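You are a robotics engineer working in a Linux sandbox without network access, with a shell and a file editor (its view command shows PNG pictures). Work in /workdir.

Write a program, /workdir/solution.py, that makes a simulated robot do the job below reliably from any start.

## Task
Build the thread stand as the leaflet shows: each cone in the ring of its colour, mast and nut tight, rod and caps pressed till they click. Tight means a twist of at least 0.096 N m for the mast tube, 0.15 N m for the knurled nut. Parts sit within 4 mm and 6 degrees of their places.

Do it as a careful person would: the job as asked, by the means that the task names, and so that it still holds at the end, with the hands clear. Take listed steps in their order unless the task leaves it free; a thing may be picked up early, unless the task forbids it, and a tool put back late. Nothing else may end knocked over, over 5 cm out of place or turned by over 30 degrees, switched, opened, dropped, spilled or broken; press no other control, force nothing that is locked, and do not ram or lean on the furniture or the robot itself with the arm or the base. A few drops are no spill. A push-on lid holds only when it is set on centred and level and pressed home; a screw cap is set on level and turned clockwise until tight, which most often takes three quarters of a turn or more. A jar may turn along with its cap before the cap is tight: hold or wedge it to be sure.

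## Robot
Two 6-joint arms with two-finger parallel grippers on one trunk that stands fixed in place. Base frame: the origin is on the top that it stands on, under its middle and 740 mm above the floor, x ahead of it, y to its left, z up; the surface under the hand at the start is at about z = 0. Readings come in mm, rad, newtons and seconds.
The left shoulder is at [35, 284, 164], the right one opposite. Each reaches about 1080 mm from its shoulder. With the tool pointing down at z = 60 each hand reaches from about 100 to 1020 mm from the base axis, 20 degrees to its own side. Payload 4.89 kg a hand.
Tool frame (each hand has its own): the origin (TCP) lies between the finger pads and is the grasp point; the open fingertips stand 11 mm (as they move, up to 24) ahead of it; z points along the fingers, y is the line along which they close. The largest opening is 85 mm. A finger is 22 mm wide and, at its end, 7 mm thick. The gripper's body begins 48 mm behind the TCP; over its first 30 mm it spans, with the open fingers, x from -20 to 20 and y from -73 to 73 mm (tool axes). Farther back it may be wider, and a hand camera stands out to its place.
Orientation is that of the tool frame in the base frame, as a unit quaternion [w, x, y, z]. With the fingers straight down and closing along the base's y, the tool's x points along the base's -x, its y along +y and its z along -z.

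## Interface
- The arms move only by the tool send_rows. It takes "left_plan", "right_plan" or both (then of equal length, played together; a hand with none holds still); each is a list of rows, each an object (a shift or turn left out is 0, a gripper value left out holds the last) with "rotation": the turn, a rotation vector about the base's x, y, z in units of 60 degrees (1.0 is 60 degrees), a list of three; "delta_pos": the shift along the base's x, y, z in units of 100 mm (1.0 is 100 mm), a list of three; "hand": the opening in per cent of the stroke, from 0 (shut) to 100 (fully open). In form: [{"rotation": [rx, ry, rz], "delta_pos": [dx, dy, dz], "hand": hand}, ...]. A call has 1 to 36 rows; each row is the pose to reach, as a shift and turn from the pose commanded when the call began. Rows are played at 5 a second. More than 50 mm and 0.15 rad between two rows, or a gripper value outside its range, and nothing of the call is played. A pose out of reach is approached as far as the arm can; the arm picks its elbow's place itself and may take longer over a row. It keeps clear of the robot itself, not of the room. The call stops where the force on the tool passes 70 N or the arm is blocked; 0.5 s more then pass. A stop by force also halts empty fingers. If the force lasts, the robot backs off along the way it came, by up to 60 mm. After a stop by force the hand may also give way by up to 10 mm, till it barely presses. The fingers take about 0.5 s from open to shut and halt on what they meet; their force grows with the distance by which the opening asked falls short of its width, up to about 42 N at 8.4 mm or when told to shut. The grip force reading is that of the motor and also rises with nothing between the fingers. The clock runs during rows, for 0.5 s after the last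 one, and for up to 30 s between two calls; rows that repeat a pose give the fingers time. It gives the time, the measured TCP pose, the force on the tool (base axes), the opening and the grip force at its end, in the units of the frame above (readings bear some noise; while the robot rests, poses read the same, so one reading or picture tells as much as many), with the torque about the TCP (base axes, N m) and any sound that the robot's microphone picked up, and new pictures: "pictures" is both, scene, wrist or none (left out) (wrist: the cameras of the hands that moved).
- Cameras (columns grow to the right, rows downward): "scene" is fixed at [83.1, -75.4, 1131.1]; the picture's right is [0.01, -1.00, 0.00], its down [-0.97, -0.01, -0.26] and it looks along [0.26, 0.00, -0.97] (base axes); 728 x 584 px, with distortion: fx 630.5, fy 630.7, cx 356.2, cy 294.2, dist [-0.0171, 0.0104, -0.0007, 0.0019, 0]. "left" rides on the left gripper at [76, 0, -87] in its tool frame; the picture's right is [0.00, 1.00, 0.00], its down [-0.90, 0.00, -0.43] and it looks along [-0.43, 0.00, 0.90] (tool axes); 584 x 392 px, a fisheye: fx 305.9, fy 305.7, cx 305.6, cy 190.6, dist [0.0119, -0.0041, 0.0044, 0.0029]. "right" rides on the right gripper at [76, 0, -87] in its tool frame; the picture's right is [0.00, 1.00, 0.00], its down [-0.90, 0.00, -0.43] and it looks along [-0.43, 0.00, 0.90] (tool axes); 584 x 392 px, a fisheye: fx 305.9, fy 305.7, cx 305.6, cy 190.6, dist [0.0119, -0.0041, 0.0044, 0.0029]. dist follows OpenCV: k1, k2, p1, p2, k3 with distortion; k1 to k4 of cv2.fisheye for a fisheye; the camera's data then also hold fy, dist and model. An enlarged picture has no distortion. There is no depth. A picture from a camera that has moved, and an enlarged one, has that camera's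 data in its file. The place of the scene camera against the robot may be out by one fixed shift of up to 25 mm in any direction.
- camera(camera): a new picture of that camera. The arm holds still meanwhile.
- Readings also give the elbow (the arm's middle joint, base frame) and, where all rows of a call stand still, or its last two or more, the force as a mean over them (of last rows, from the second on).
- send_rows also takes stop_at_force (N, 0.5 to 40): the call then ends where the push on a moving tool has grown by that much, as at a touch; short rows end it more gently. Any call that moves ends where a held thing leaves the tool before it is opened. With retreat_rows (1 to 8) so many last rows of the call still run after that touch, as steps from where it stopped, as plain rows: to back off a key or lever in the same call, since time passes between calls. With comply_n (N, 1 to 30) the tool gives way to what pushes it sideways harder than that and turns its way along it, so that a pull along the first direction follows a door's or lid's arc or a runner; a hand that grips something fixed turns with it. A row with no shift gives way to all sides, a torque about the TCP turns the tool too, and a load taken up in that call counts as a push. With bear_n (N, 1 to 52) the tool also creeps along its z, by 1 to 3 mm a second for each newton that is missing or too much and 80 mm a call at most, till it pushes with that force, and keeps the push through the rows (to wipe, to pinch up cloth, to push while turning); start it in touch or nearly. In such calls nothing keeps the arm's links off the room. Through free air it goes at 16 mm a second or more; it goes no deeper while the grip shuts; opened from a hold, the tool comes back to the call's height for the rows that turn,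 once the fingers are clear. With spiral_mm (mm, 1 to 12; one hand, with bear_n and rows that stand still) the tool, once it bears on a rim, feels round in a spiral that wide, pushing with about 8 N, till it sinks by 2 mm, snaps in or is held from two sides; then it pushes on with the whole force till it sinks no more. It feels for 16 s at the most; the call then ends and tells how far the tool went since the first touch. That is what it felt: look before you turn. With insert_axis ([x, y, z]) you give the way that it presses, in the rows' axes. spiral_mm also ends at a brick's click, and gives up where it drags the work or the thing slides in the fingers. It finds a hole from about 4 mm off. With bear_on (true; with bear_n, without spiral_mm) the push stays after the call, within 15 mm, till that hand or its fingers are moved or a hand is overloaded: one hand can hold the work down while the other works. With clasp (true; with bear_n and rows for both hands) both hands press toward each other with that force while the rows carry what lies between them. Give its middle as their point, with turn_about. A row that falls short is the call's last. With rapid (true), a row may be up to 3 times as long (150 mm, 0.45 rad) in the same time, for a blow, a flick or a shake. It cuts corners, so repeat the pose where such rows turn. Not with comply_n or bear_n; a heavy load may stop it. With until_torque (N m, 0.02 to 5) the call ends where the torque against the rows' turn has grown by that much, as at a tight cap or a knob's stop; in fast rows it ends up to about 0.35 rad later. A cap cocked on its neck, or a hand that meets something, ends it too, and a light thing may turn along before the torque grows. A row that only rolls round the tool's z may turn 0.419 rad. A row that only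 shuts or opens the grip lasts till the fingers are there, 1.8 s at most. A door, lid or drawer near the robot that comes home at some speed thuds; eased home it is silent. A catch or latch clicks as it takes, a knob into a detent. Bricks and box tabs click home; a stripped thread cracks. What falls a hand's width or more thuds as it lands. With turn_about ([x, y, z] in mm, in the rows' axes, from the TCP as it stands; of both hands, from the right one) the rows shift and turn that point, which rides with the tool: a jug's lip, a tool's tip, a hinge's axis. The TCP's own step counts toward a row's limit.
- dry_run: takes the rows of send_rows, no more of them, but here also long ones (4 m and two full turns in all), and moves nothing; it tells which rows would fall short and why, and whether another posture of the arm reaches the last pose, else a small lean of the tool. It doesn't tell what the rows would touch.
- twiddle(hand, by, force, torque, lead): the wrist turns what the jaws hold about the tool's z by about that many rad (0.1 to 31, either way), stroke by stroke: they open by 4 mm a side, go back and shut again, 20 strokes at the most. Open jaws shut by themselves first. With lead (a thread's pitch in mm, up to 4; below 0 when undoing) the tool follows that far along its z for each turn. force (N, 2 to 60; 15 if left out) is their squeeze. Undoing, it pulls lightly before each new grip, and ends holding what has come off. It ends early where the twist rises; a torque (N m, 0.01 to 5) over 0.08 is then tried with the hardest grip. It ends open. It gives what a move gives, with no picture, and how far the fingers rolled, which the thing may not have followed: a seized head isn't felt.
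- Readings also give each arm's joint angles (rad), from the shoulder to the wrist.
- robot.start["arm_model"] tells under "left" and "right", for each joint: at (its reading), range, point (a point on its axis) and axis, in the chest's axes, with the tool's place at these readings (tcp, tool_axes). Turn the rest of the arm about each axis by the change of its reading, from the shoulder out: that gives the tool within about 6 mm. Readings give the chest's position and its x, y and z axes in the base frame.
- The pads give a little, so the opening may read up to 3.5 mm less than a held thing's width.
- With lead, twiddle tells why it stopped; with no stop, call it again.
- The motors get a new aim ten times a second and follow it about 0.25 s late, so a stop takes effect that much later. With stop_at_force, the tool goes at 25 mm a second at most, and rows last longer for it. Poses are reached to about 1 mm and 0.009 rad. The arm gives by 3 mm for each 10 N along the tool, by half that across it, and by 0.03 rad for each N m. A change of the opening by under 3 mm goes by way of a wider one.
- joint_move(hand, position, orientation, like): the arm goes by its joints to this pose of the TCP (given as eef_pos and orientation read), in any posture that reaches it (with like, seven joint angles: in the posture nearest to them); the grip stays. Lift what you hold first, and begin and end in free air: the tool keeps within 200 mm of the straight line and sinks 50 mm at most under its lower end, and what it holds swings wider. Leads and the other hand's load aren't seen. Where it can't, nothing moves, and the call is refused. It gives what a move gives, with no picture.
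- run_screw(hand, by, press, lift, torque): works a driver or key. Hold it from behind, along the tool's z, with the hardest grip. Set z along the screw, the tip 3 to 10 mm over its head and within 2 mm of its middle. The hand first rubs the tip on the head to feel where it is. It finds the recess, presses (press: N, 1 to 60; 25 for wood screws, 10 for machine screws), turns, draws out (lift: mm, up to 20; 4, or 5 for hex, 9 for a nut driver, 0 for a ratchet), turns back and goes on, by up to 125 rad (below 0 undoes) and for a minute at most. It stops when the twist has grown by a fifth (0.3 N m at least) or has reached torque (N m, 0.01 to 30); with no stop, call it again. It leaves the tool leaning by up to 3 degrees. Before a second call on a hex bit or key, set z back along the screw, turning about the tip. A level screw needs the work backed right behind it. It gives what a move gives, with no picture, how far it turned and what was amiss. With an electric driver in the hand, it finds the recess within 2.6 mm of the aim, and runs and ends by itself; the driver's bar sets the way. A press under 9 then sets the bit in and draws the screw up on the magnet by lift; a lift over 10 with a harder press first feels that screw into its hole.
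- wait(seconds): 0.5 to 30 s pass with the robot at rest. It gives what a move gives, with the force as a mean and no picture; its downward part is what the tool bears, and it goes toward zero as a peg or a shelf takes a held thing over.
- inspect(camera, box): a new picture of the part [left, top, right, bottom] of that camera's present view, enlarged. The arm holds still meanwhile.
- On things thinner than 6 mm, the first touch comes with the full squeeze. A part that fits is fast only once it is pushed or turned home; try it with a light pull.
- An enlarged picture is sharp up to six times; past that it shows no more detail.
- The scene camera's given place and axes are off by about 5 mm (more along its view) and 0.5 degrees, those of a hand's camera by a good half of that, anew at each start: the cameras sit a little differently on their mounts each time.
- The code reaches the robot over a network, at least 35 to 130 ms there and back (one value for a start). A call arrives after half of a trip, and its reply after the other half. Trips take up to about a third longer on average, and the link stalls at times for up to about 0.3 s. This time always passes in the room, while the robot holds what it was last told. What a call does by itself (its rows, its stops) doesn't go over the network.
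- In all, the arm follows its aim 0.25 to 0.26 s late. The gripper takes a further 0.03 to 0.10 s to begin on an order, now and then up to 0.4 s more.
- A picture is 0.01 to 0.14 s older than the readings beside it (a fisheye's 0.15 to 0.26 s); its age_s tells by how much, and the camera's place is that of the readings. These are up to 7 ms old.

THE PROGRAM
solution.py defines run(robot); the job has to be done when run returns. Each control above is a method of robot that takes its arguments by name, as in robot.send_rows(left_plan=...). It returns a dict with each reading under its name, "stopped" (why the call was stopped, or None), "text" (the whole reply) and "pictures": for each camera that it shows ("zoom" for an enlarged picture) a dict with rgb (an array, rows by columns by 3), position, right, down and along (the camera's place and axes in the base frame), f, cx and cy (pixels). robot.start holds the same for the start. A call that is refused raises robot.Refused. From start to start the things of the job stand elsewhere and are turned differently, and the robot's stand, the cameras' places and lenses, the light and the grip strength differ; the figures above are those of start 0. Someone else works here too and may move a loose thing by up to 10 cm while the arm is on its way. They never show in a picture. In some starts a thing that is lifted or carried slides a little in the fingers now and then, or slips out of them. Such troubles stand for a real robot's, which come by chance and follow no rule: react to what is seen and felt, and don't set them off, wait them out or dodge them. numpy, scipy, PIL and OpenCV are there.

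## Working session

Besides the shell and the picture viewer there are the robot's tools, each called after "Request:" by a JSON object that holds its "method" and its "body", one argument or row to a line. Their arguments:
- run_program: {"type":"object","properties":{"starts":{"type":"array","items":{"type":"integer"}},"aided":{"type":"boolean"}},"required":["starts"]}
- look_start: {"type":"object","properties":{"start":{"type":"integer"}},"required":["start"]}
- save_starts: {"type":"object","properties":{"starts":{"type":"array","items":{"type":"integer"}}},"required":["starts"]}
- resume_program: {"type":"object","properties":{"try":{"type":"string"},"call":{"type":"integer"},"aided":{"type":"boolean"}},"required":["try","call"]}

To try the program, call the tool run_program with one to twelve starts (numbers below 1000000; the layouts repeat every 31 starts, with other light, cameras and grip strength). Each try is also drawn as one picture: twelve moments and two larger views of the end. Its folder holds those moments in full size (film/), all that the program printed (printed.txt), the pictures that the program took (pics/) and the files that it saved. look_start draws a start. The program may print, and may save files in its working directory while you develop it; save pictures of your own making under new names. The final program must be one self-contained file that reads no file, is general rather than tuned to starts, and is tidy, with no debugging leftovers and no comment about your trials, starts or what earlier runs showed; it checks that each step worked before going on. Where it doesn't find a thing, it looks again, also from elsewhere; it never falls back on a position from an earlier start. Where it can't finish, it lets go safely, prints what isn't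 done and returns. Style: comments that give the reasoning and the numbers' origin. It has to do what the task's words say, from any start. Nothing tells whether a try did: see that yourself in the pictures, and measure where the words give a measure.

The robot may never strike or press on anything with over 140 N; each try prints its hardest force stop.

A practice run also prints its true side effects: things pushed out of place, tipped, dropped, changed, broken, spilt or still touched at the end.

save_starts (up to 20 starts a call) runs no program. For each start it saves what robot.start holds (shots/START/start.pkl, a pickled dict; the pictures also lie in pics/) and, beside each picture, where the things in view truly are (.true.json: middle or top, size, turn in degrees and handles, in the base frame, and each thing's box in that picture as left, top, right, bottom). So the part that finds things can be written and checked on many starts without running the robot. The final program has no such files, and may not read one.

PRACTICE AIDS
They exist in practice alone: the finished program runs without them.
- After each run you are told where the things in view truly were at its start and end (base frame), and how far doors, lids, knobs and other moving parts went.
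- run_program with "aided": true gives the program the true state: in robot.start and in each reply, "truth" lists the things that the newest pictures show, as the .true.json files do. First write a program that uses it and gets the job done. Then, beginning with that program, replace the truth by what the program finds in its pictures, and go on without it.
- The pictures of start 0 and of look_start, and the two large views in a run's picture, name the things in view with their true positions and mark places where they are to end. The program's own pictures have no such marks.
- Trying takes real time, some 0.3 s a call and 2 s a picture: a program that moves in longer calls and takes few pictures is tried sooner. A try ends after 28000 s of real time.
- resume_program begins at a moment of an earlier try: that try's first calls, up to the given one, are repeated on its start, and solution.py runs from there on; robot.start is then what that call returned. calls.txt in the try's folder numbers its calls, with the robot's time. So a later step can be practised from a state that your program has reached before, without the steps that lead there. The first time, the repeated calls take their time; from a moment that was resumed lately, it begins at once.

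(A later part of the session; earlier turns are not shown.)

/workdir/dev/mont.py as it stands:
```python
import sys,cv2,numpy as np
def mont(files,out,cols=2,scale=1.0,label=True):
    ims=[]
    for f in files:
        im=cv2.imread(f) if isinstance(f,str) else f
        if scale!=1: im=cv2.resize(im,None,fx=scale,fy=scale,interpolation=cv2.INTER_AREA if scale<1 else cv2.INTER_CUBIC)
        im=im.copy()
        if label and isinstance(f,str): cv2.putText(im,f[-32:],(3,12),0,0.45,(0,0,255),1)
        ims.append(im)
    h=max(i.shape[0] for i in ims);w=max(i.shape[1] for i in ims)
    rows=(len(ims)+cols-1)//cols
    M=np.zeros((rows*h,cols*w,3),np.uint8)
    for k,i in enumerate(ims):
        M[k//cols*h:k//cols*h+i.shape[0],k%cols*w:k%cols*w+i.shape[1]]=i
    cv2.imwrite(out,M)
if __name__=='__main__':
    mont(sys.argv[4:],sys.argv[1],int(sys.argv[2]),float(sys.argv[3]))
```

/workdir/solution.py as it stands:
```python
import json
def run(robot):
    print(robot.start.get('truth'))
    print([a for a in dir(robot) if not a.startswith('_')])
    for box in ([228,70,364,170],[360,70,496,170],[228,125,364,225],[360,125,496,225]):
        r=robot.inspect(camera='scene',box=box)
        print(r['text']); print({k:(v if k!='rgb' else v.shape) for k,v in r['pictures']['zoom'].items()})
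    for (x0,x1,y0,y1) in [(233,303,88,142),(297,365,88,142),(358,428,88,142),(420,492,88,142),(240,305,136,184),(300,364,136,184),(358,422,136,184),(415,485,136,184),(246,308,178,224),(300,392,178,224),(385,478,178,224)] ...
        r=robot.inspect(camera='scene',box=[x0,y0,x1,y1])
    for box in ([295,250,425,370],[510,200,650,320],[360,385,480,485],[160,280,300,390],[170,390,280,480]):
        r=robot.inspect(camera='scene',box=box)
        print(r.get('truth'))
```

View /workdir/v/a.png

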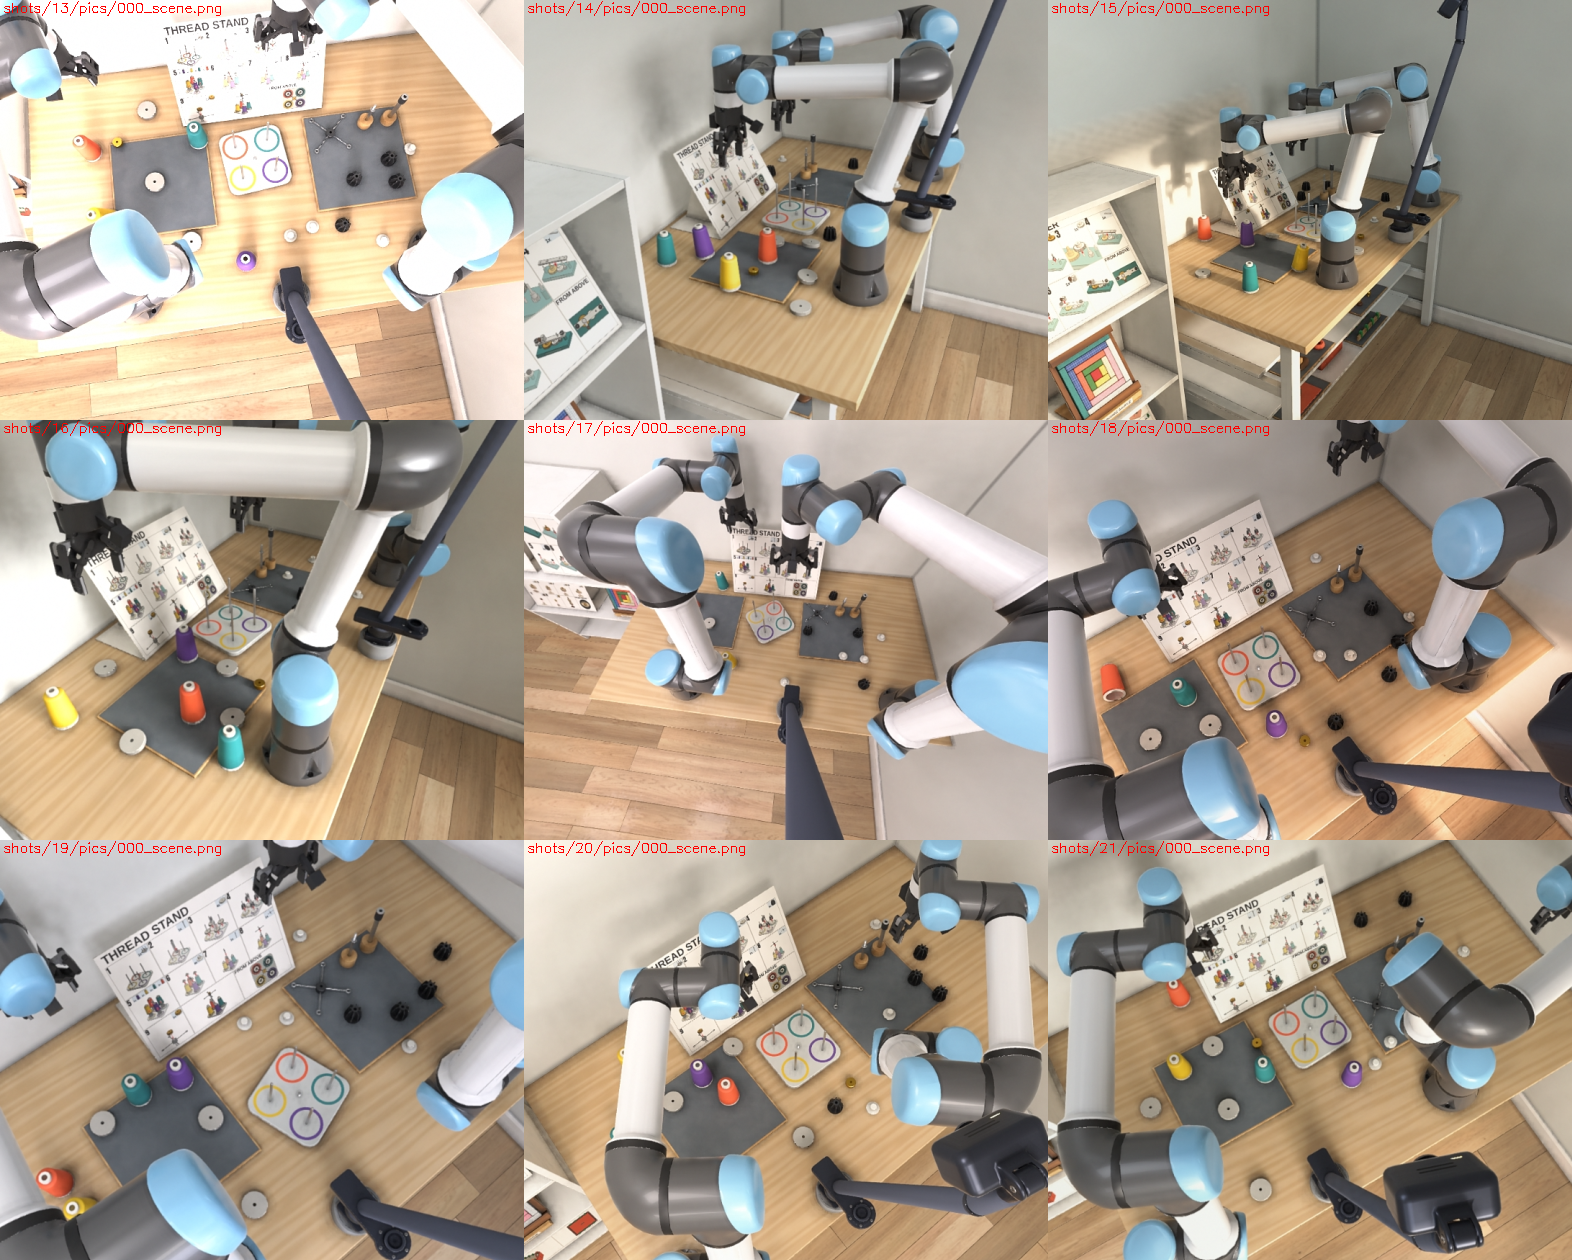

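View /workdir/v/b.png

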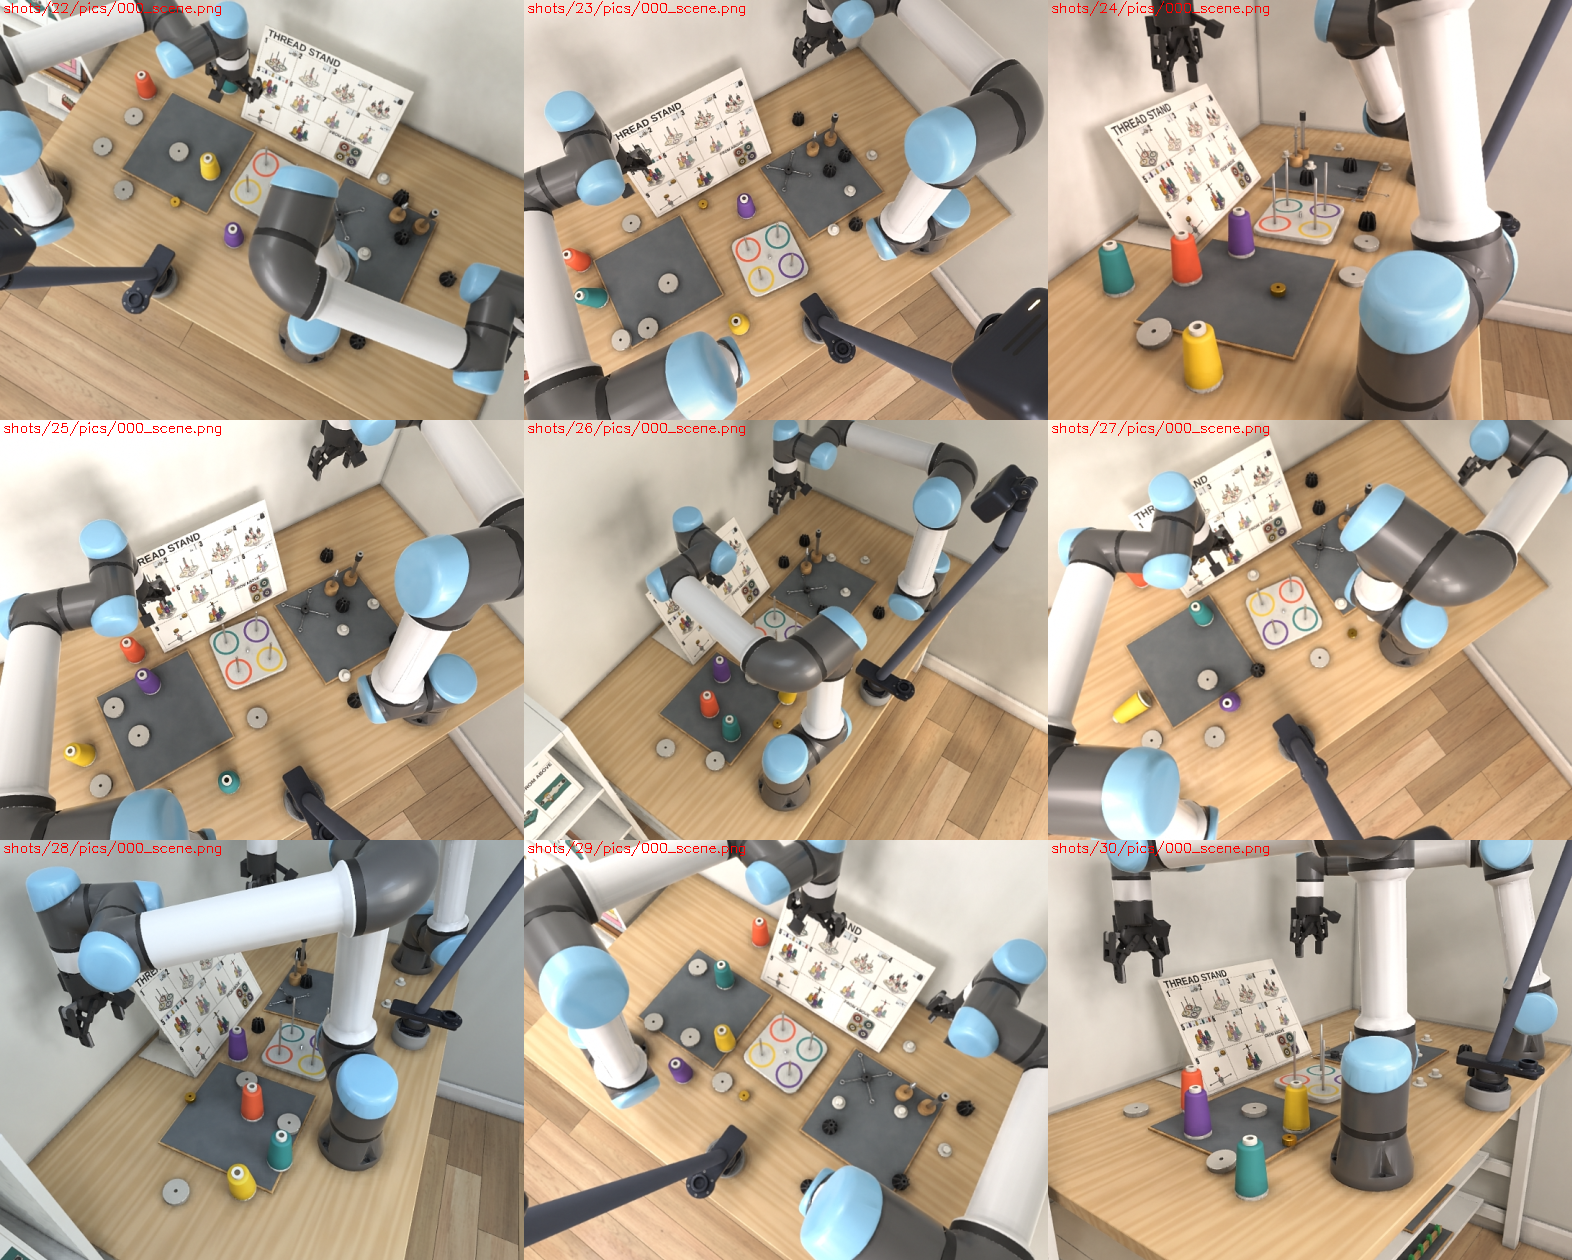

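```bash
cd /workdir
cat > dev/xlib.py <<'E'
import numpy as np, time, json, pickle
from scipy.spatial.transform import Rotation as Rot
def Rq(q): return Rot.from_quat([q[1],q[2],q[3],q[0]]).as_matrix()
def rv(v): return Rot.from_rotvec(v).as_matrix()
def logR(R): return Rot.from_matrix(R).as_rotvec()
DOWN=np.diag([-1.,1,-1])
def ori(yaw=0,tilt=0):
    # yaw deg about z; tilt deg: positive swings the fingers forward (away from camera side)
    return rv([0,0,np.radians(yaw)])@rv([0,-np.radians(tilt),0])@DOWN
CAM=np.array([76.,0,-87])
class X:
    def __init__(s,robot):
        s.r=robot; s.last=robot.start; s.log=[]; s.n=0
    def pose(s,h): return np.array(s.last[h+'_eef_pos']),Rq(s.last[h+'_orientation'])
    def call(s,name,**k):
        r=getattr(s.r,name)(**k); s.n+=1
        if 'left_eef_pos' in r or 'right_eef_pos' in r: s.last={**s.last,**r}
        return r
    def brief(s,h,r,tag=''):
        keys=set(r.keys())
        extra=[l for l in r['text'].split('\n') if l.split(':')[0] not in keys or l.startswith('sound')]
        print(s.n,tag,'t',r.get('time'),r.get(h+'_eef_pos'),'F',r.get(h+'_ft_force'),'M',r.get(h+'_moment'),'w',r.get(h+'_grip_width'),'gf',r.get(h+'_grip_force'),'stop',r['stopped'],extra)
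    def move(s,h,p=None,R=None,g=None,step=45,ang=0.14,hold=0,tag='',quiet=False,**kw):
        p0,R0=s.pose(h)
        dp=np.zeros(3) if p is None else np.array(p,float)-p0
        w=np.zeros(3) if R is None else logR(R@R0.T)
        return s.rel(h,dp,w,g,step,ang,hold,tag,quiet,**kw)
    def rel(s,h,dp=(0,0,0),w=(0,0,0),g=None,step=45,ang=0.14,hold=0,tag='',quiet=False,**kw):
        dp=np.array(dp,float);w=np.array(w,float)
        n=int(max(1,np.ceil(np.linalg.norm(dp)/step),np.ceil(np.linalg.norm(w)/ang)))
        done=0
        while done<n:
            m=min(36-hold,n-done)
            rows=[{'delta_pos':list(dp*(i+1)/n/100),'rotation':list(w*(i+1)/n/(np.pi/3))} for i in range(m)]
            rows+= [dict(rows[-1]) for _ in range(hold)]
            if g is not None:
                for r in rows: r['hand']=float(np.clip(g/85*100,0,100))
            r=s.call('send_rows',**{h+'_plan':rows},**kw); done+=m
            if r['stopped']: break
        if not quiet or r['stopped']: s.brief(h,r,tag)
        return r
    def fine(s,h,p,R=None,n=2,**k):
        r=s.move(h,p,R,**k)
        for i in range(n):
            if np.linalg.norm(s.pose(h)[0]-p)<0.2: break
            r=s.move(h,p,R,quiet=True)
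        return r
    def cam(s,h):
        r=s.call('camera',camera=h); s.log.append((s.n,h,'cam',s.last[h+'_eef_pos'] if h!='scene' else None,s.last[h+'_orientation'] if h!='scene' else None,r.get('truth'))); return r
    def px(s,h,P):
        if h=='scene':
            c=s.scene; Rc=np.array([c['right'],c['down'],c['along']]); v=Rc@(np.array(P)-c['position']); return np.array([c['cx'],c['cy']])+c['f']*v[:2]/v[2],v[2],c['f']
        p,R=s.pose(h); v=R.T@(np.array(P)-p)-CAM
        v=np.array([[0,1,0],[-.9023,0,-.4311],[-.4311,0,.9023]])@v
        r=np.hypot(v[0],v[1]); th=np.arctan2(r,v[2])
        return np.array([305.6,190.6])+305.8*th*(1+.0119*th*th)*v[:2]/max(r,1e-9),np.linalg.norm(v),305.8
    def zoom(s,h,P,rad,tag=''):
        c,d,f=s.px(h,P); k=rad/d*f
        W,H=(728,584) if h=='scene' else (584,392)
        box=[int(max(0,c[0]-k)),int(max(0,c[1]-k)),int(min(W,c[0]+k)),int(min(H,c[1]+k))]
        r=s.call('inspect',camera=h,box=box); print(s.n,'zoom',tag,box,r['text'][:12])
        s.log.append((s.n,h,tag,s.last.get(h+'_eef_pos'),s.last.get(h+'_orientation'),r.get('truth'))); return r
    def view(s,h,P,dist,yaw,elev,off=0):
        # camera looks at P from dist; elev = angle of the view ray from vertical; off = ray angle above the picture's centre
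        R=ori(yaw,elev-25.5+off)
        d=rv([0,0,np.radians(yaw)])@np.array([np.sin(np.radians(elev)),0,-np.cos(np.radians(elev))])
        return np.array(P)-d*dist-R@CAM,R
    def save(s): pickle.dump(s.log,open('log.pkl','wb'))
E
cat > dev/x1.py <<'E'
def run(robot):
    x=X(robot); t=time.time()
    r=x.move('left',[400,350,330],ori(0)); print(r['text']); print(r.keys())
    r=x.move('right',[400,-400,330],ori(0))
    for i in range(3): x.move('right',[400,-400,330],ori(0)); print(x.last['right_orientation'])
    print('wall',time.time()-t)
    r=x.cam('right'); print(r['text'],r.keys(),r['truth'])
    print('wall',time.time()-t)
    def shots(h,P,rad,views,tag):
        for (dist,yaw,el) in views:
            p,R=x.view(h,P,dist,yaw,el,off=10)
            x.move(h,p,R,hold=2)
            x.zoom(h,P,rad,tag)
        print(x.cam(h)['truth'])
        x.move(h,[*x.pose(h)[0][:2],300])
    shots('right',[470,-440,80],100,[(400,0,20),(330,0,55),(330,-50,55)],'mastrod')
    shots('right',[395,-410,27],35,[(220,0,0),(220,0,45)],'holder')
    shots('right',[223,-51,9],35,[(200,60,0),(200,60,50)],'cap')
    shots('right',[135,-163,9],35,[(200,90,0),(200,120,45)],'guide')
    shots('right',[367,-70,60],130,[(380,45,0),(380,30,45),(380,100,45)],'base')
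    x.move('right',[400,-400,330],ori(0))
    shots('left',[383,423,6],40,[(200,0,0),(220,0,45)],'pad')
    shots('left',[347,234,58],70,[(300,0,0),(270,-20,50)],'cone')
    shots('left',[307,150,14],25,[(200,-90,0),(220,-10,45)],'nut')
    shots('left',[134,179,23],70,[(300,-100,0),(270,-170,50)],'lying')
    print('wall',time.time()-t)
    x.save()
E
cat dev/xlib.py dev/x1.py > solution.py
```

```text
(no output)
```

Request:
{"method": "run_program", "body": {
  "starts": [0],
  "aided": true
}}

```text
start 0: the program ran to its end; ended at 71 s after 65 calls; force stops 0; side effects: none; picture: runs/004_start0/film.png
truly, at the start (base frame, mm): thread stand base middle [367.0, -70.0, 71.0], turned -90.0 degrees; felt pad middle [509.0, 397.0, 6.0], turned 0.0 degrees; cone holder middle [524.0, -491.0, 24.0], turned -10.0 degrees; thread cone middle [134.0, 179.0, 23.0], turned 58.0 degrees; felt pad middle [374.0, 84.0, 14.0], turned -16.0 degrees; cone holder middle [156.0, -302.0, 19.0], turned 66.0 degrees; thread cone middle [472.0, 142.0, 58.0], turned 77.0 degrees; felt pad middle [383.0, 423.0, 6.0], turned -98.0 degrees; cone holder middle [395.0, -410.0, 27.0], turned -31.0 degrees; thread cone middle [347.0, 234.0, 58.0], turned 60.0 degrees; felt pad middle [176.0, 349.0, 6.0], turned -121.0 degrees; cone holder middle [308.0, -303.0, 27.0], turned 83.0 degrees; thread cone middle [647.0, 213.0, 50.0], turned 88.0 degrees; thread guide middle [135.0, -163.0, 8.0], turned -74.0 degrees; spool cap middle [223.0, -51.0, 9.0], turned -23.0 degrees; spool cap middle [480.0, -572.0, 9.0], turned 60.0 degrees
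truly, at the end (base frame, mm): thread stand base middle [366.0, -69.0, 71.0], turned -90.0 degrees; felt pad middle [509.0, 397.0, 6.0], turned 0.0 degrees; cone holder middle [524.0, -491.0, 24.0], turned -10.0 degrees; thread cone middle [134.0, 179.0, 23.0], turned 58.0 degrees; felt pad middle [374.0, 84.0, 14.0], turned -16.0 degrees; cone holder middle [156.0, -302.0, 19.0], turned 66.0 degrees; thread cone middle [472.0, 142.0, 58.0], turned 77.0 degrees; felt pad middle [383.0, 423.0, 6.0], turned -98.0 degrees; cone holder middle [395.0, -410.0, 27.0], turned -31.0 degrees; thread cone middle [347.0, 234.0, 58.0], turned 60.0 degrees; felt pad middle [176.0, 349.0, 6.0], turned -121.0 degrees; cone holder middle [308.0, -303.0, 27.0], turned 83.0 degrees; thread cone middle [647.0, 213.0, 50.0], turned 88.0 degrees; thread guide middle [135.0, -163.0, 8.0], turned -74.0 degrees; spool cap middle [223.0, -51.0, 9.0], turned -23.0 degrees; spool cap middle [480.0, -572.0, 9.0], turned 60.0 degrees
3, 64, 376, 207] 3.78 times; 
62  t 69.8 [228.3, 195.0, 166.4] F [-0.8, -1.0, -0.2] M [0.01, -0.01, -0.01] w 85.1 gf 0.1 stop None []
63 zoom lying [225, 59, 384, 218] 3.37 times; 
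[{'name': 'thread stand base', 'centre': [366.0, -69.0, 71.0], 'size': [184.0, 184.0, 142.0], 'yaw': -90.0, 'tilt': 0, 'foot_top_z': [0.0, 142.0]}, {'name': 'felt pad', 'centre': [509.0, 397.0, 6.0], 'size': [56.0, 53.0, 12.0], 'yaw': 0.0, 'tilt': 0, 'foot_top_z': [0.0, 12.0]}, {'name': 'cone holder', 'centre': [524.0, -491.0, 24.0], 'size': [42.0, 42.0, 38.0], 'yaw': -10.0, 'tilt': 17, 'foot_top_z': [-1.0, 49.0]}, {'name': 'thread cone', 'centre': [134.0, 179.0, 23.0], 'size': [56.0, 53.0, 100.0], 'yaw': 58.0, 'tilt': 94, 'foot_top_z': [-15.0, 62.0]}, {'name': 'felt pad', 'centre': [374.0, 84.0, 14.0], 'size': [56.0, 53.0, 12.0], 'yaw': -16.0, 'tilt': 0, 'foot_top_z': [8.0, 20.0]}, {'name': 'cone holder', 'centre': [156.0, -302.0, 19.0], 'size': [42.0, 42.0, 38.0], 'yaw': 66.0, 'tilt': 0, 'foot_top_z': [0.0, 38.0]}, {'name': 'thread cone', 'centre': [472.0, 142.0, 58.0], 'size': [56.0, 53.0, 100.0], 'yaw': 77.0, 'tilt': 0, 'foot_top_z': [8.0, 108.0]}, {'name': 'felt pad', 'centre': [383.0, 423.0, 6.0], 'size': [56.0, 53.0, 12.0], 'yaw': -98.0, 'tilt': 0, 'foot_top_z': [0.0, 12.0]}, {'name': 'cone holder', 'centre': [395.0, -410.0, 27.0], 'size': [42.0, 42.0, 38.0], 'yaw': -31.0, 'tilt': 0, 'foot_top_z': [8.0, 46.0]}, {'name': 'thread cone', 'centre': [347.0, 234.0, 58.0], 'size': [56.0, 53.0, 100.0], 'yaw': 60.0, 'tilt': 0, 'foot_top_z': [8.0, 108.0]}, {'name': 'felt pad', 'centre': [176.0, 349.0, 6.0], 'size': [56.0, 53.0, 12.0], 'yaw': -121.0, 'tilt': 0, 'foot_top_z': [0.0, 12.0]}, {'name': 'cone holder', 'centre': [308.0, -303.0, 27.0], 'size': [42.0, 42.0, 38.0], 'yaw': 83.0, 'tilt': 0, 'foot_top_z': [8.0, 46.0]}, {'name': 'thread cone', 'centre': [647.0, 213.0, 50.0], 'size': [56.0, 53.0, 100.0], 'yaw': 88.0, 'tilt': 0, 'foot_top_z': [0.0, 100.0]}, {'name': 'thread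 guide', 'centre': [135.0, -163.0, 8.0], 'size': [113.0, 113.0, 16.0], 'yaw': -74.0, 'tilt': 0, 'foot_top_z': [0.0, 16.0]}, {'name': 'spool cap', 'centre': [223.0, -51.0, 9.0], 'size': [36.0, 36.0, 18.0], 'yaw': -23.0, 'tilt': 0, 'foot_top_z': [0.0, 19.0]}, {'name': 'spool cap', 'centre': [480.0, -572.0, 9.0], 'size': [36.0, 36.0, 18.0], 'yaw': 60.0, 'tilt': 0, 'foot_top_z': [0.0, 19.0]}]
65  t 71.2 [226.8, 195.2, 298.5] F [-0.2, 0.5, -0.3] M [-0.03, -0.02, 0.01] w 85.1 gf 0.0 stop None []
wall 92.04571080207825
```

```bash
cd /workdir; ls runs; cut -c1-260 runs/*4_start0/printed.txt
```

```text
003_start0
004_start0
1  t 1.8 [399.4, 349.9, 330.4] F [0.1, 0.4, -0.8] M [-0.03, 0.03, 0.0] w 85.1 gf 0.0 stop None []
time: 1.8
left_eef_pos: [399.4, 349.9, 330.4]
left_orientation: [0.002, 0.0, 1.0, -0.002]
left_ft_force: [0.1, 0.4, -0.8]
left_moment: [-0.03, 0.03, 0.0]
left_grip_width: 85.1
left_grip_force: 0.0
left_joint angles: [-0.197, -0.419, 0.0, 1.939, 1.522, 1.566, -0.197]
left_elbow: [-108.7, 376.7, 556.4]
right_eef_pos: [607.9, -357.2, 274.9]
right_orientation: [0.0, 0.0, 1.0, 0.0]
right_ft_force: [-0.4, 0.6, -0.1]
right_moment: [-0.02, 0.01, -0.02]
right_grip_width: 85.1
right_grip_force: 0.1
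right_joint angles: [-0.133, 0.115, 0.0, 1.634, 1.749, 1.571, -0.133]
right_elbow: [109.8, -418.3, 585.4]
left joints allow a turn about the tool's z of: [2.793, -3.142]
chest position: [-0.1, 0.0, 163.9]
chest axes: [[1.0, 0.0001, 0.0], [-0.0001, 1.0, 0.0], [0.0, 0.0, 1.0]]
dict_keys(['stopped', 'text', 'time', 'left_eef_pos', 'left_orientation', 'left_ft_force', 'left_moment', 'left_grip_width', 'left_grip_force', 'left_joint angles', 'left_elbow', 'right_eef_pos', 'right_orientation', 'right_ft_force', 'right_moment', 'right_gr
2  t 3.3 [398.6, -397.8, 329.8] F [-0.1, -0.1, -0.3] M [0.01, 0.01, -0.02] w 85.1 gf 0.1 stop None []
3  t 4.1 [399.8, -401.5, 330.7] F [0.0, 0.2, -0.6] M [0.04, 0.02, -0.01] w 85.1 gf 0.1 stop None []
[-0.004, 0.0, 1.0, 0.0]
4  t 4.9 [401.3, -400.4, 330.0] F [0.2, 0.5, 0.9] M [-0.03, -0.03, 0.0] w 85.1 gf 0.1 stop None []
[0.0, 0.0, 1.0, 0.0]
5  t 5.6 [400.3, -400.4, 329.8] F [-0.3, 0.5, 0.4] M [-0.02, -0.06, 0.02] w 85.1 gf 0.1 stop None []
[0.0, 0.0, 1.0, 0.0]
wall 3.959909439086914
taken dict_keys(['stopped', 'text', 'taken', 'truth', 'pictures']) [{'name': 'thread stand base', 'centre': [367.0, -70.0, 71.0], 'size': [184.0, 184.0, 142.0], 'yaw': -90.0, 'tilt': 0, 'foot_top_z': [0.0, 142.0]}, {'name': 'felt pad', 'centre': [509.0, 397.0,
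wall 6.624318361282349
7  t 7.1 [414.0, -438.3, 374.8] F [-0.7, -0.4, 0.4] M [0.02, 0.01, 0.0] w 85.1 gf 0.0 stop None []
8 zoom mastrod [227, 62, 380, 215] 3.52 times; 
9  t 8.5 [344.6, -440.7, 286.6] F [-0.1, -0.3, 0.4] M [-0.02, -0.04, -0.01] w 85.1 gf 0.1 stop None []
10 zoom mastrod [218, 39, 398, 220] 2.89 times; 
11  t 10.9 [368.6, -321.6, 250.2] F [0.0, -0.1, 0.1] M [0.0, -0.01, 0.0] w 85.1 gf 0.1 stop None []
12 zoom mastrod [212, 44, 398, 229] 2.81 times; 
[{'name': 'thread stand base', 'centre': [367.0, -70.0, 71.0], 'size': [184.0, 184.0, 142.0], 'yaw': -90.0, 'tilt': 0, 'foot_top_z': [0.0, 142.0]}, {'name': 'felt pad', 'centre': [509.0, 397.0, 6.0], 'size': [56.0, 53.0, 12.0], 'yaw': 0.0, 'tilt': 0, 'foot_top
14  t 12.0 [369.0, -321.1, 300.0] F [-0.1, -0.7, -0.5] M [-0.01, 0.0, -0.02] w 85.1 gf 0.1 stop None []
15  t 15.0 [445.8, -410.6, 142.0] F [1.3, -0.7, -0.6] M [0.01, -0.03, -0.01] w 85.1 gf 0.0 stop None []
16 zoom holder [257, 86, 355, 183] 5.68 times; 
17  t 17.2 [348.5, -409.6, 143.9] F [-0.1, 0.1, -0.5] M [-0.02, -0.02, -0.04] w 85.1 gf 0.0 stop None []
18 zoom holder [257, 89, 354, 187] 5.68 times; 
[{'name': 'thread stand base', 'centre': [367.0, -70.0, 71.0], 'size': [184.0, 184.0, 142.0], 'yaw': -90.0, 'tilt': 0, 'foot_top_z': [0.0, 142.0]}, {'name': 'felt pad', 'centre': [509.0, 397.0, 6.0], 'size': [56.0, 53.0, 12.0], 'yaw': 0.0, 'tilt': 0, 'foot_top
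20  t 18.8 [348.2, -409.9, 299.3] F [-0.3, -0.7, 0.2] M [-0.03, 0.0, -0.01] w 85.1 gf 0.1 stop None []
21  t 21.9 [246.1, -7.3, 106.0] F [-2.8, -5.9, 3.0] M [0.08, -0.39, -0.38] w 85.1 gf 0.8 stop None []
22 zoom cap [250, 83, 356, 190] 5.17 times; 
23  t 24.0 [206.3, -82.9, 110.5] F [-0.5, 0.1, -0.9] M [0.03, 0.02, 0.01] w 85.1 gf 0.1 stop None []
24 zoom cap [253, 82, 361, 189] 5.14 times; 
[{'name': 'thread stand base', 'centre': [366.0, -69.0, 71.0], 'size': [184.0, 184.0, 142.0], 'yaw': -90.0, 'tilt': 0, 'foot_top_z': [0.0, 142.0]}, {'name': 'felt pad', 'centre': [509.0, 397.0, 6.0], 'size': [56.0, 53.0, 12.0], 'yaw': 0.0, 'tilt': 0, 'foot_top
26  t 25.7 [206.6, -84.5, 299.1] F [0.3, -0.9, -0.5] M [-0.02, 0.01, 0.01] w 85.1 gf 0.1 stop None []
27  t 28.0 [133.7, -111.4, 106.6] F [-0.5, 0.0, 0.5] M [0.0, 0.0, 0.01] w 85.1 gf 0.0 stop None []
28 zoom guide [250, 81, 356, 187] 5.20 times; 
29  t 30.0 [148.3, -174.0, 109.4] F [-0.4, 0.0, -0.3] M [0.03, -0.01, 0.0] w 85.1 gf 0.1 stop None []
30 zoom guide [258, 87, 368, 197] 5.05 times; 
[{'name': 'thread stand base', 'centre': [366.0, -69.0, 71.0], 'size': [184.0, 184.0, 142.0], 'yaw': -90.0, 'tilt': 0, 'foot_top_z': [0.0, 142.0]}, {'name': 'felt pad', 'centre': [509.0, 397.0, 6.0], 'size': [56.0, 53.0, 12.0], 'yaw': 0.0, 'tilt': 0, 'foot_top
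32  t 31.7 [146.4, -174.8, 298.0] F [0.2, -0.7, 0.4] M [0.04, 0.03, 0.0] w 85.1 gf 0.1 stop None []
33  t 34.6 [403.0, -33.4, 335.7] F [-0.6, -0.2, 0.3] M [-0.02, -0.02, -0.01] w 85.1 gf 0.1 stop None []
34 zoom base [198, 31, 407, 240] 2.43 times; 
35  t 36.9 [229.8, -149.4, 292.3] F [0.2, -0.4, 0.1] M [-0.03, -0.01, -0.02] w 85.1 gf 0.0 stop None []
36 zoom base [200, 30, 409, 239] 2.43 times; 
37  t 39.7 [395.3, -229.3, 289.3] F [0.4, 0.3, -0.2] M [-0.02, -0.03, 0.03] w 85.1 gf 0.1 stop None []
38 zoom base [201, 34, 410, 243] 2.44 times; 
[{'name': 'thread stand base', 'centre': [366.0, -69.0, 71.0], 'size': [184.0, 184.0, 142.0], 'yaw': -90.0, 'tilt': 0, 'foot_top_z': [0.0, 142.0]}, {'name': 'felt pad', 'centre': [509.0, 397.0, 6.0], 'size': [56.0, 53.0, 12.0], 'yaw': 0.0, 'tilt': 0, 'foot_top
40  t 40.6 [395.3, -229.2, 299.8] F [0.5, -0.5, 0.6] M [0.0, 0.05, 0.0] w 85.1 gf 0.2 stop None []
41  t 43.9 [399.5, -399.7, 330.7] F [0.1, -0.5, -0.3] M [-0.01, 0.0, -0.02] w 85.1 gf 0.0 stop None []
42  t 46.1 [431.4, 423.3, 102.9] F [0.2, -0.3, -0.2] M [0.02, -0.02, 0.03] w 85.1 gf 0.0 stop None []
43 zoom pad [243, 77, 365, 199] 4.51 times; 
44  t 47.9 [352.2, 423.5, 118.9] F [-0.3, 0.2, -0.5] M [-0.01, -0.03, 0.04] w 85.1 gf 0.0 stop None []
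45 zoom pad [246, 85, 362, 200] 4.78 times; 
[{'name': 'thread stand base', 'centre': [366.0, -69.0, 71.0], 'size': [184.0, 184.0, 142.0], 'yaw': -90.0, 'tilt': 0, 'foot_top_z': [0.0, 142.0]}, {'name': 'felt pad', 'centre': [509.0, 397.0, 6.0], 'size': [56.0, 53.0, 12.0], 'yaw': 0.0, 'tilt': 0, 'foot_top
47  t 49.6 [351.3, 423.7, 301.5] F [0.3, 0.2, 0.0] M [0.01, 0.01, 0.05] w 85.1 gf 0.1 stop None []
48  t 51.6 [397.8, 232.9, 253.7] F [-0.3, -0.2, -0.1] M [-0.03, 0.01, -0.05] w 85.1 gf 0.2 stop None []
49 zoom cone [236, 64, 378, 207] 3.81 times; 
50  t 53.6 [268.7, 264.6, 204.8] F [-0.1, -0.7, -0.4] M [-0.01, 0.01, 0.01] w 85.1 gf 0.1 stop None []
51 zoom cone [222, 57, 383, 218] 3.32 times; 
[{'name': 'thread stand base', 'centre': [366.0, -69.0, 71.0], 'size': [184.0, 184.0, 142.0], 'yaw': -90.0, 'tilt': 0, 'foot_top_z': [0.0, 142.0]}, {'name': 'felt pad', 'centre': [509.0, 397.0, 6.0], 'size': [56.0, 53.0, 12.0], 'yaw': 0.0, 'tilt': 0, 'foot_top
53  t 54.9 [268.0, 264.9, 301.6] F [0.6, 0.3, -0.1] M [0.02, 0.0, 0.02] w 85.1 gf 0.1 stop None []
54  t 58.1 [306.9, 99.4, 109.0] F [0.2, -0.5, -0.1] M [-0.01, 0.01, 0.02] w 85.1 gf 0.0 stop None []
55 zoom nut [267, 98, 344, 175] 7.12 times; 
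56  t 61.5 [260.4, 158.0, 132.1] F [0.0, 0.0, -0.2] M [0.02, 0.0, 0.01] w 85.1 gf 0.0 stop None []
57 zoom nut [271, 101, 340, 170] 7.12 times; 
[{'name': 'thread stand base', 'centre': [366.0, -69.0, 71.0], 'size': [184.0, 184.0, 142.0], 'yaw': -90.0, 'tilt': 0, 'foot_top_z': [0.0, 142.0]}, {'name': 'felt pad', 'centre': [509.0, 397.0, 6.0], 'size': [56.0, 53.0, 12.0], 'yaw': 0.0, 'tilt': 0, 'foot_top
59  t 63.0 [260.1, 158.9, 301.4] F [0.7, 0.0, 0.2] M [0.03, 0.0, 0.03] w 85.1 gf 0.1 stop None []
60  t 66.6 [125.0, 129.2, 217.8] F [0.6, -0.3, 0.4] M [-0.01, 0.01, -0.01] w 85.1 gf 0.1 stop None []
61 zoom lying [233, 64, 376, 207] 3.78 times; 
62  t 69.8 [228.3, 195.0, 166.4] F [-0.8, -1.0, -0.2] M [0.01, -0.01, -0.01] w 85.1 gf 0.1 stop None []
63 zoom lying [225, 59, 384, 218] 3.37 times; 
[{'name': 'thread stand base', 'centre': [366.0, -69.0, 71.0], 'size': [184.0, 184.0, 142.0], 'yaw': -90.0, 'tilt': 0, 'foot_top_z': [0.0, 142.0]}, {'name': 'felt pad', 'centre': [509.0, 397.0, 6.0], 'size': [56.0, 53.0, 12.0], 'yaw': 0.0, 'tilt': 0, 'foot_top
65  t 71.2 [226.8, 195.2, 298.5] F [-0.2, 0.5, -0.3] M [-0.03, -0.02, 0.01] w 85.1 gf 0.0 stop None []
wall 92.04571080207825
```

```bash
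cd /workdir; P=runs/004_start0/pics; ls $P | grep png | tr '\n' ' '; ls runs/004_start0; cat $P/002_zoom.json; python3 -c "
import glob,sys; sys.path.insert(0,'dev'); from mont import *
f=sorted(glob.glob('$P/*zoom.png')); print([cv2.imread(i).shape for i in f[:3]])
mont(f[:6],'v/a.png',3,0.9); mont(f[6:12],'v/b.png',3,0.9); mont(f[12:],'v/c.png',4,0.7)"
```

```text
000_left.png 000_right.png 000_scene.png 007_right.png 009_zoom.png 011_zoom.png 014_zoom.png 015_right.png 018_zoom.png 021_zoom.png 022_right.png 025_zoom.png 028_zoom.png 029_right.png 032_zoom.png 035_zoom.png 036_right.png 039_zoom.png 042_zoom.png 044_zoom.png 045_right.png 050_zoom.png 052_zoom.png 053_left.png 057_zoom.png 059_zoom.png 060_left.png 064_zoom.png 067_zoom.png 068_left.png 072_zoom.png 074_zoom.png 075_left.png calls.txt
film
film.png
log.pkl
pics
printed.txt
solution.py
[(584, 584, 3), (584, 584, 3), (584, 584, 3)]cat: runs/004_start0/pics/002_zoom.json: No such file or directory
```

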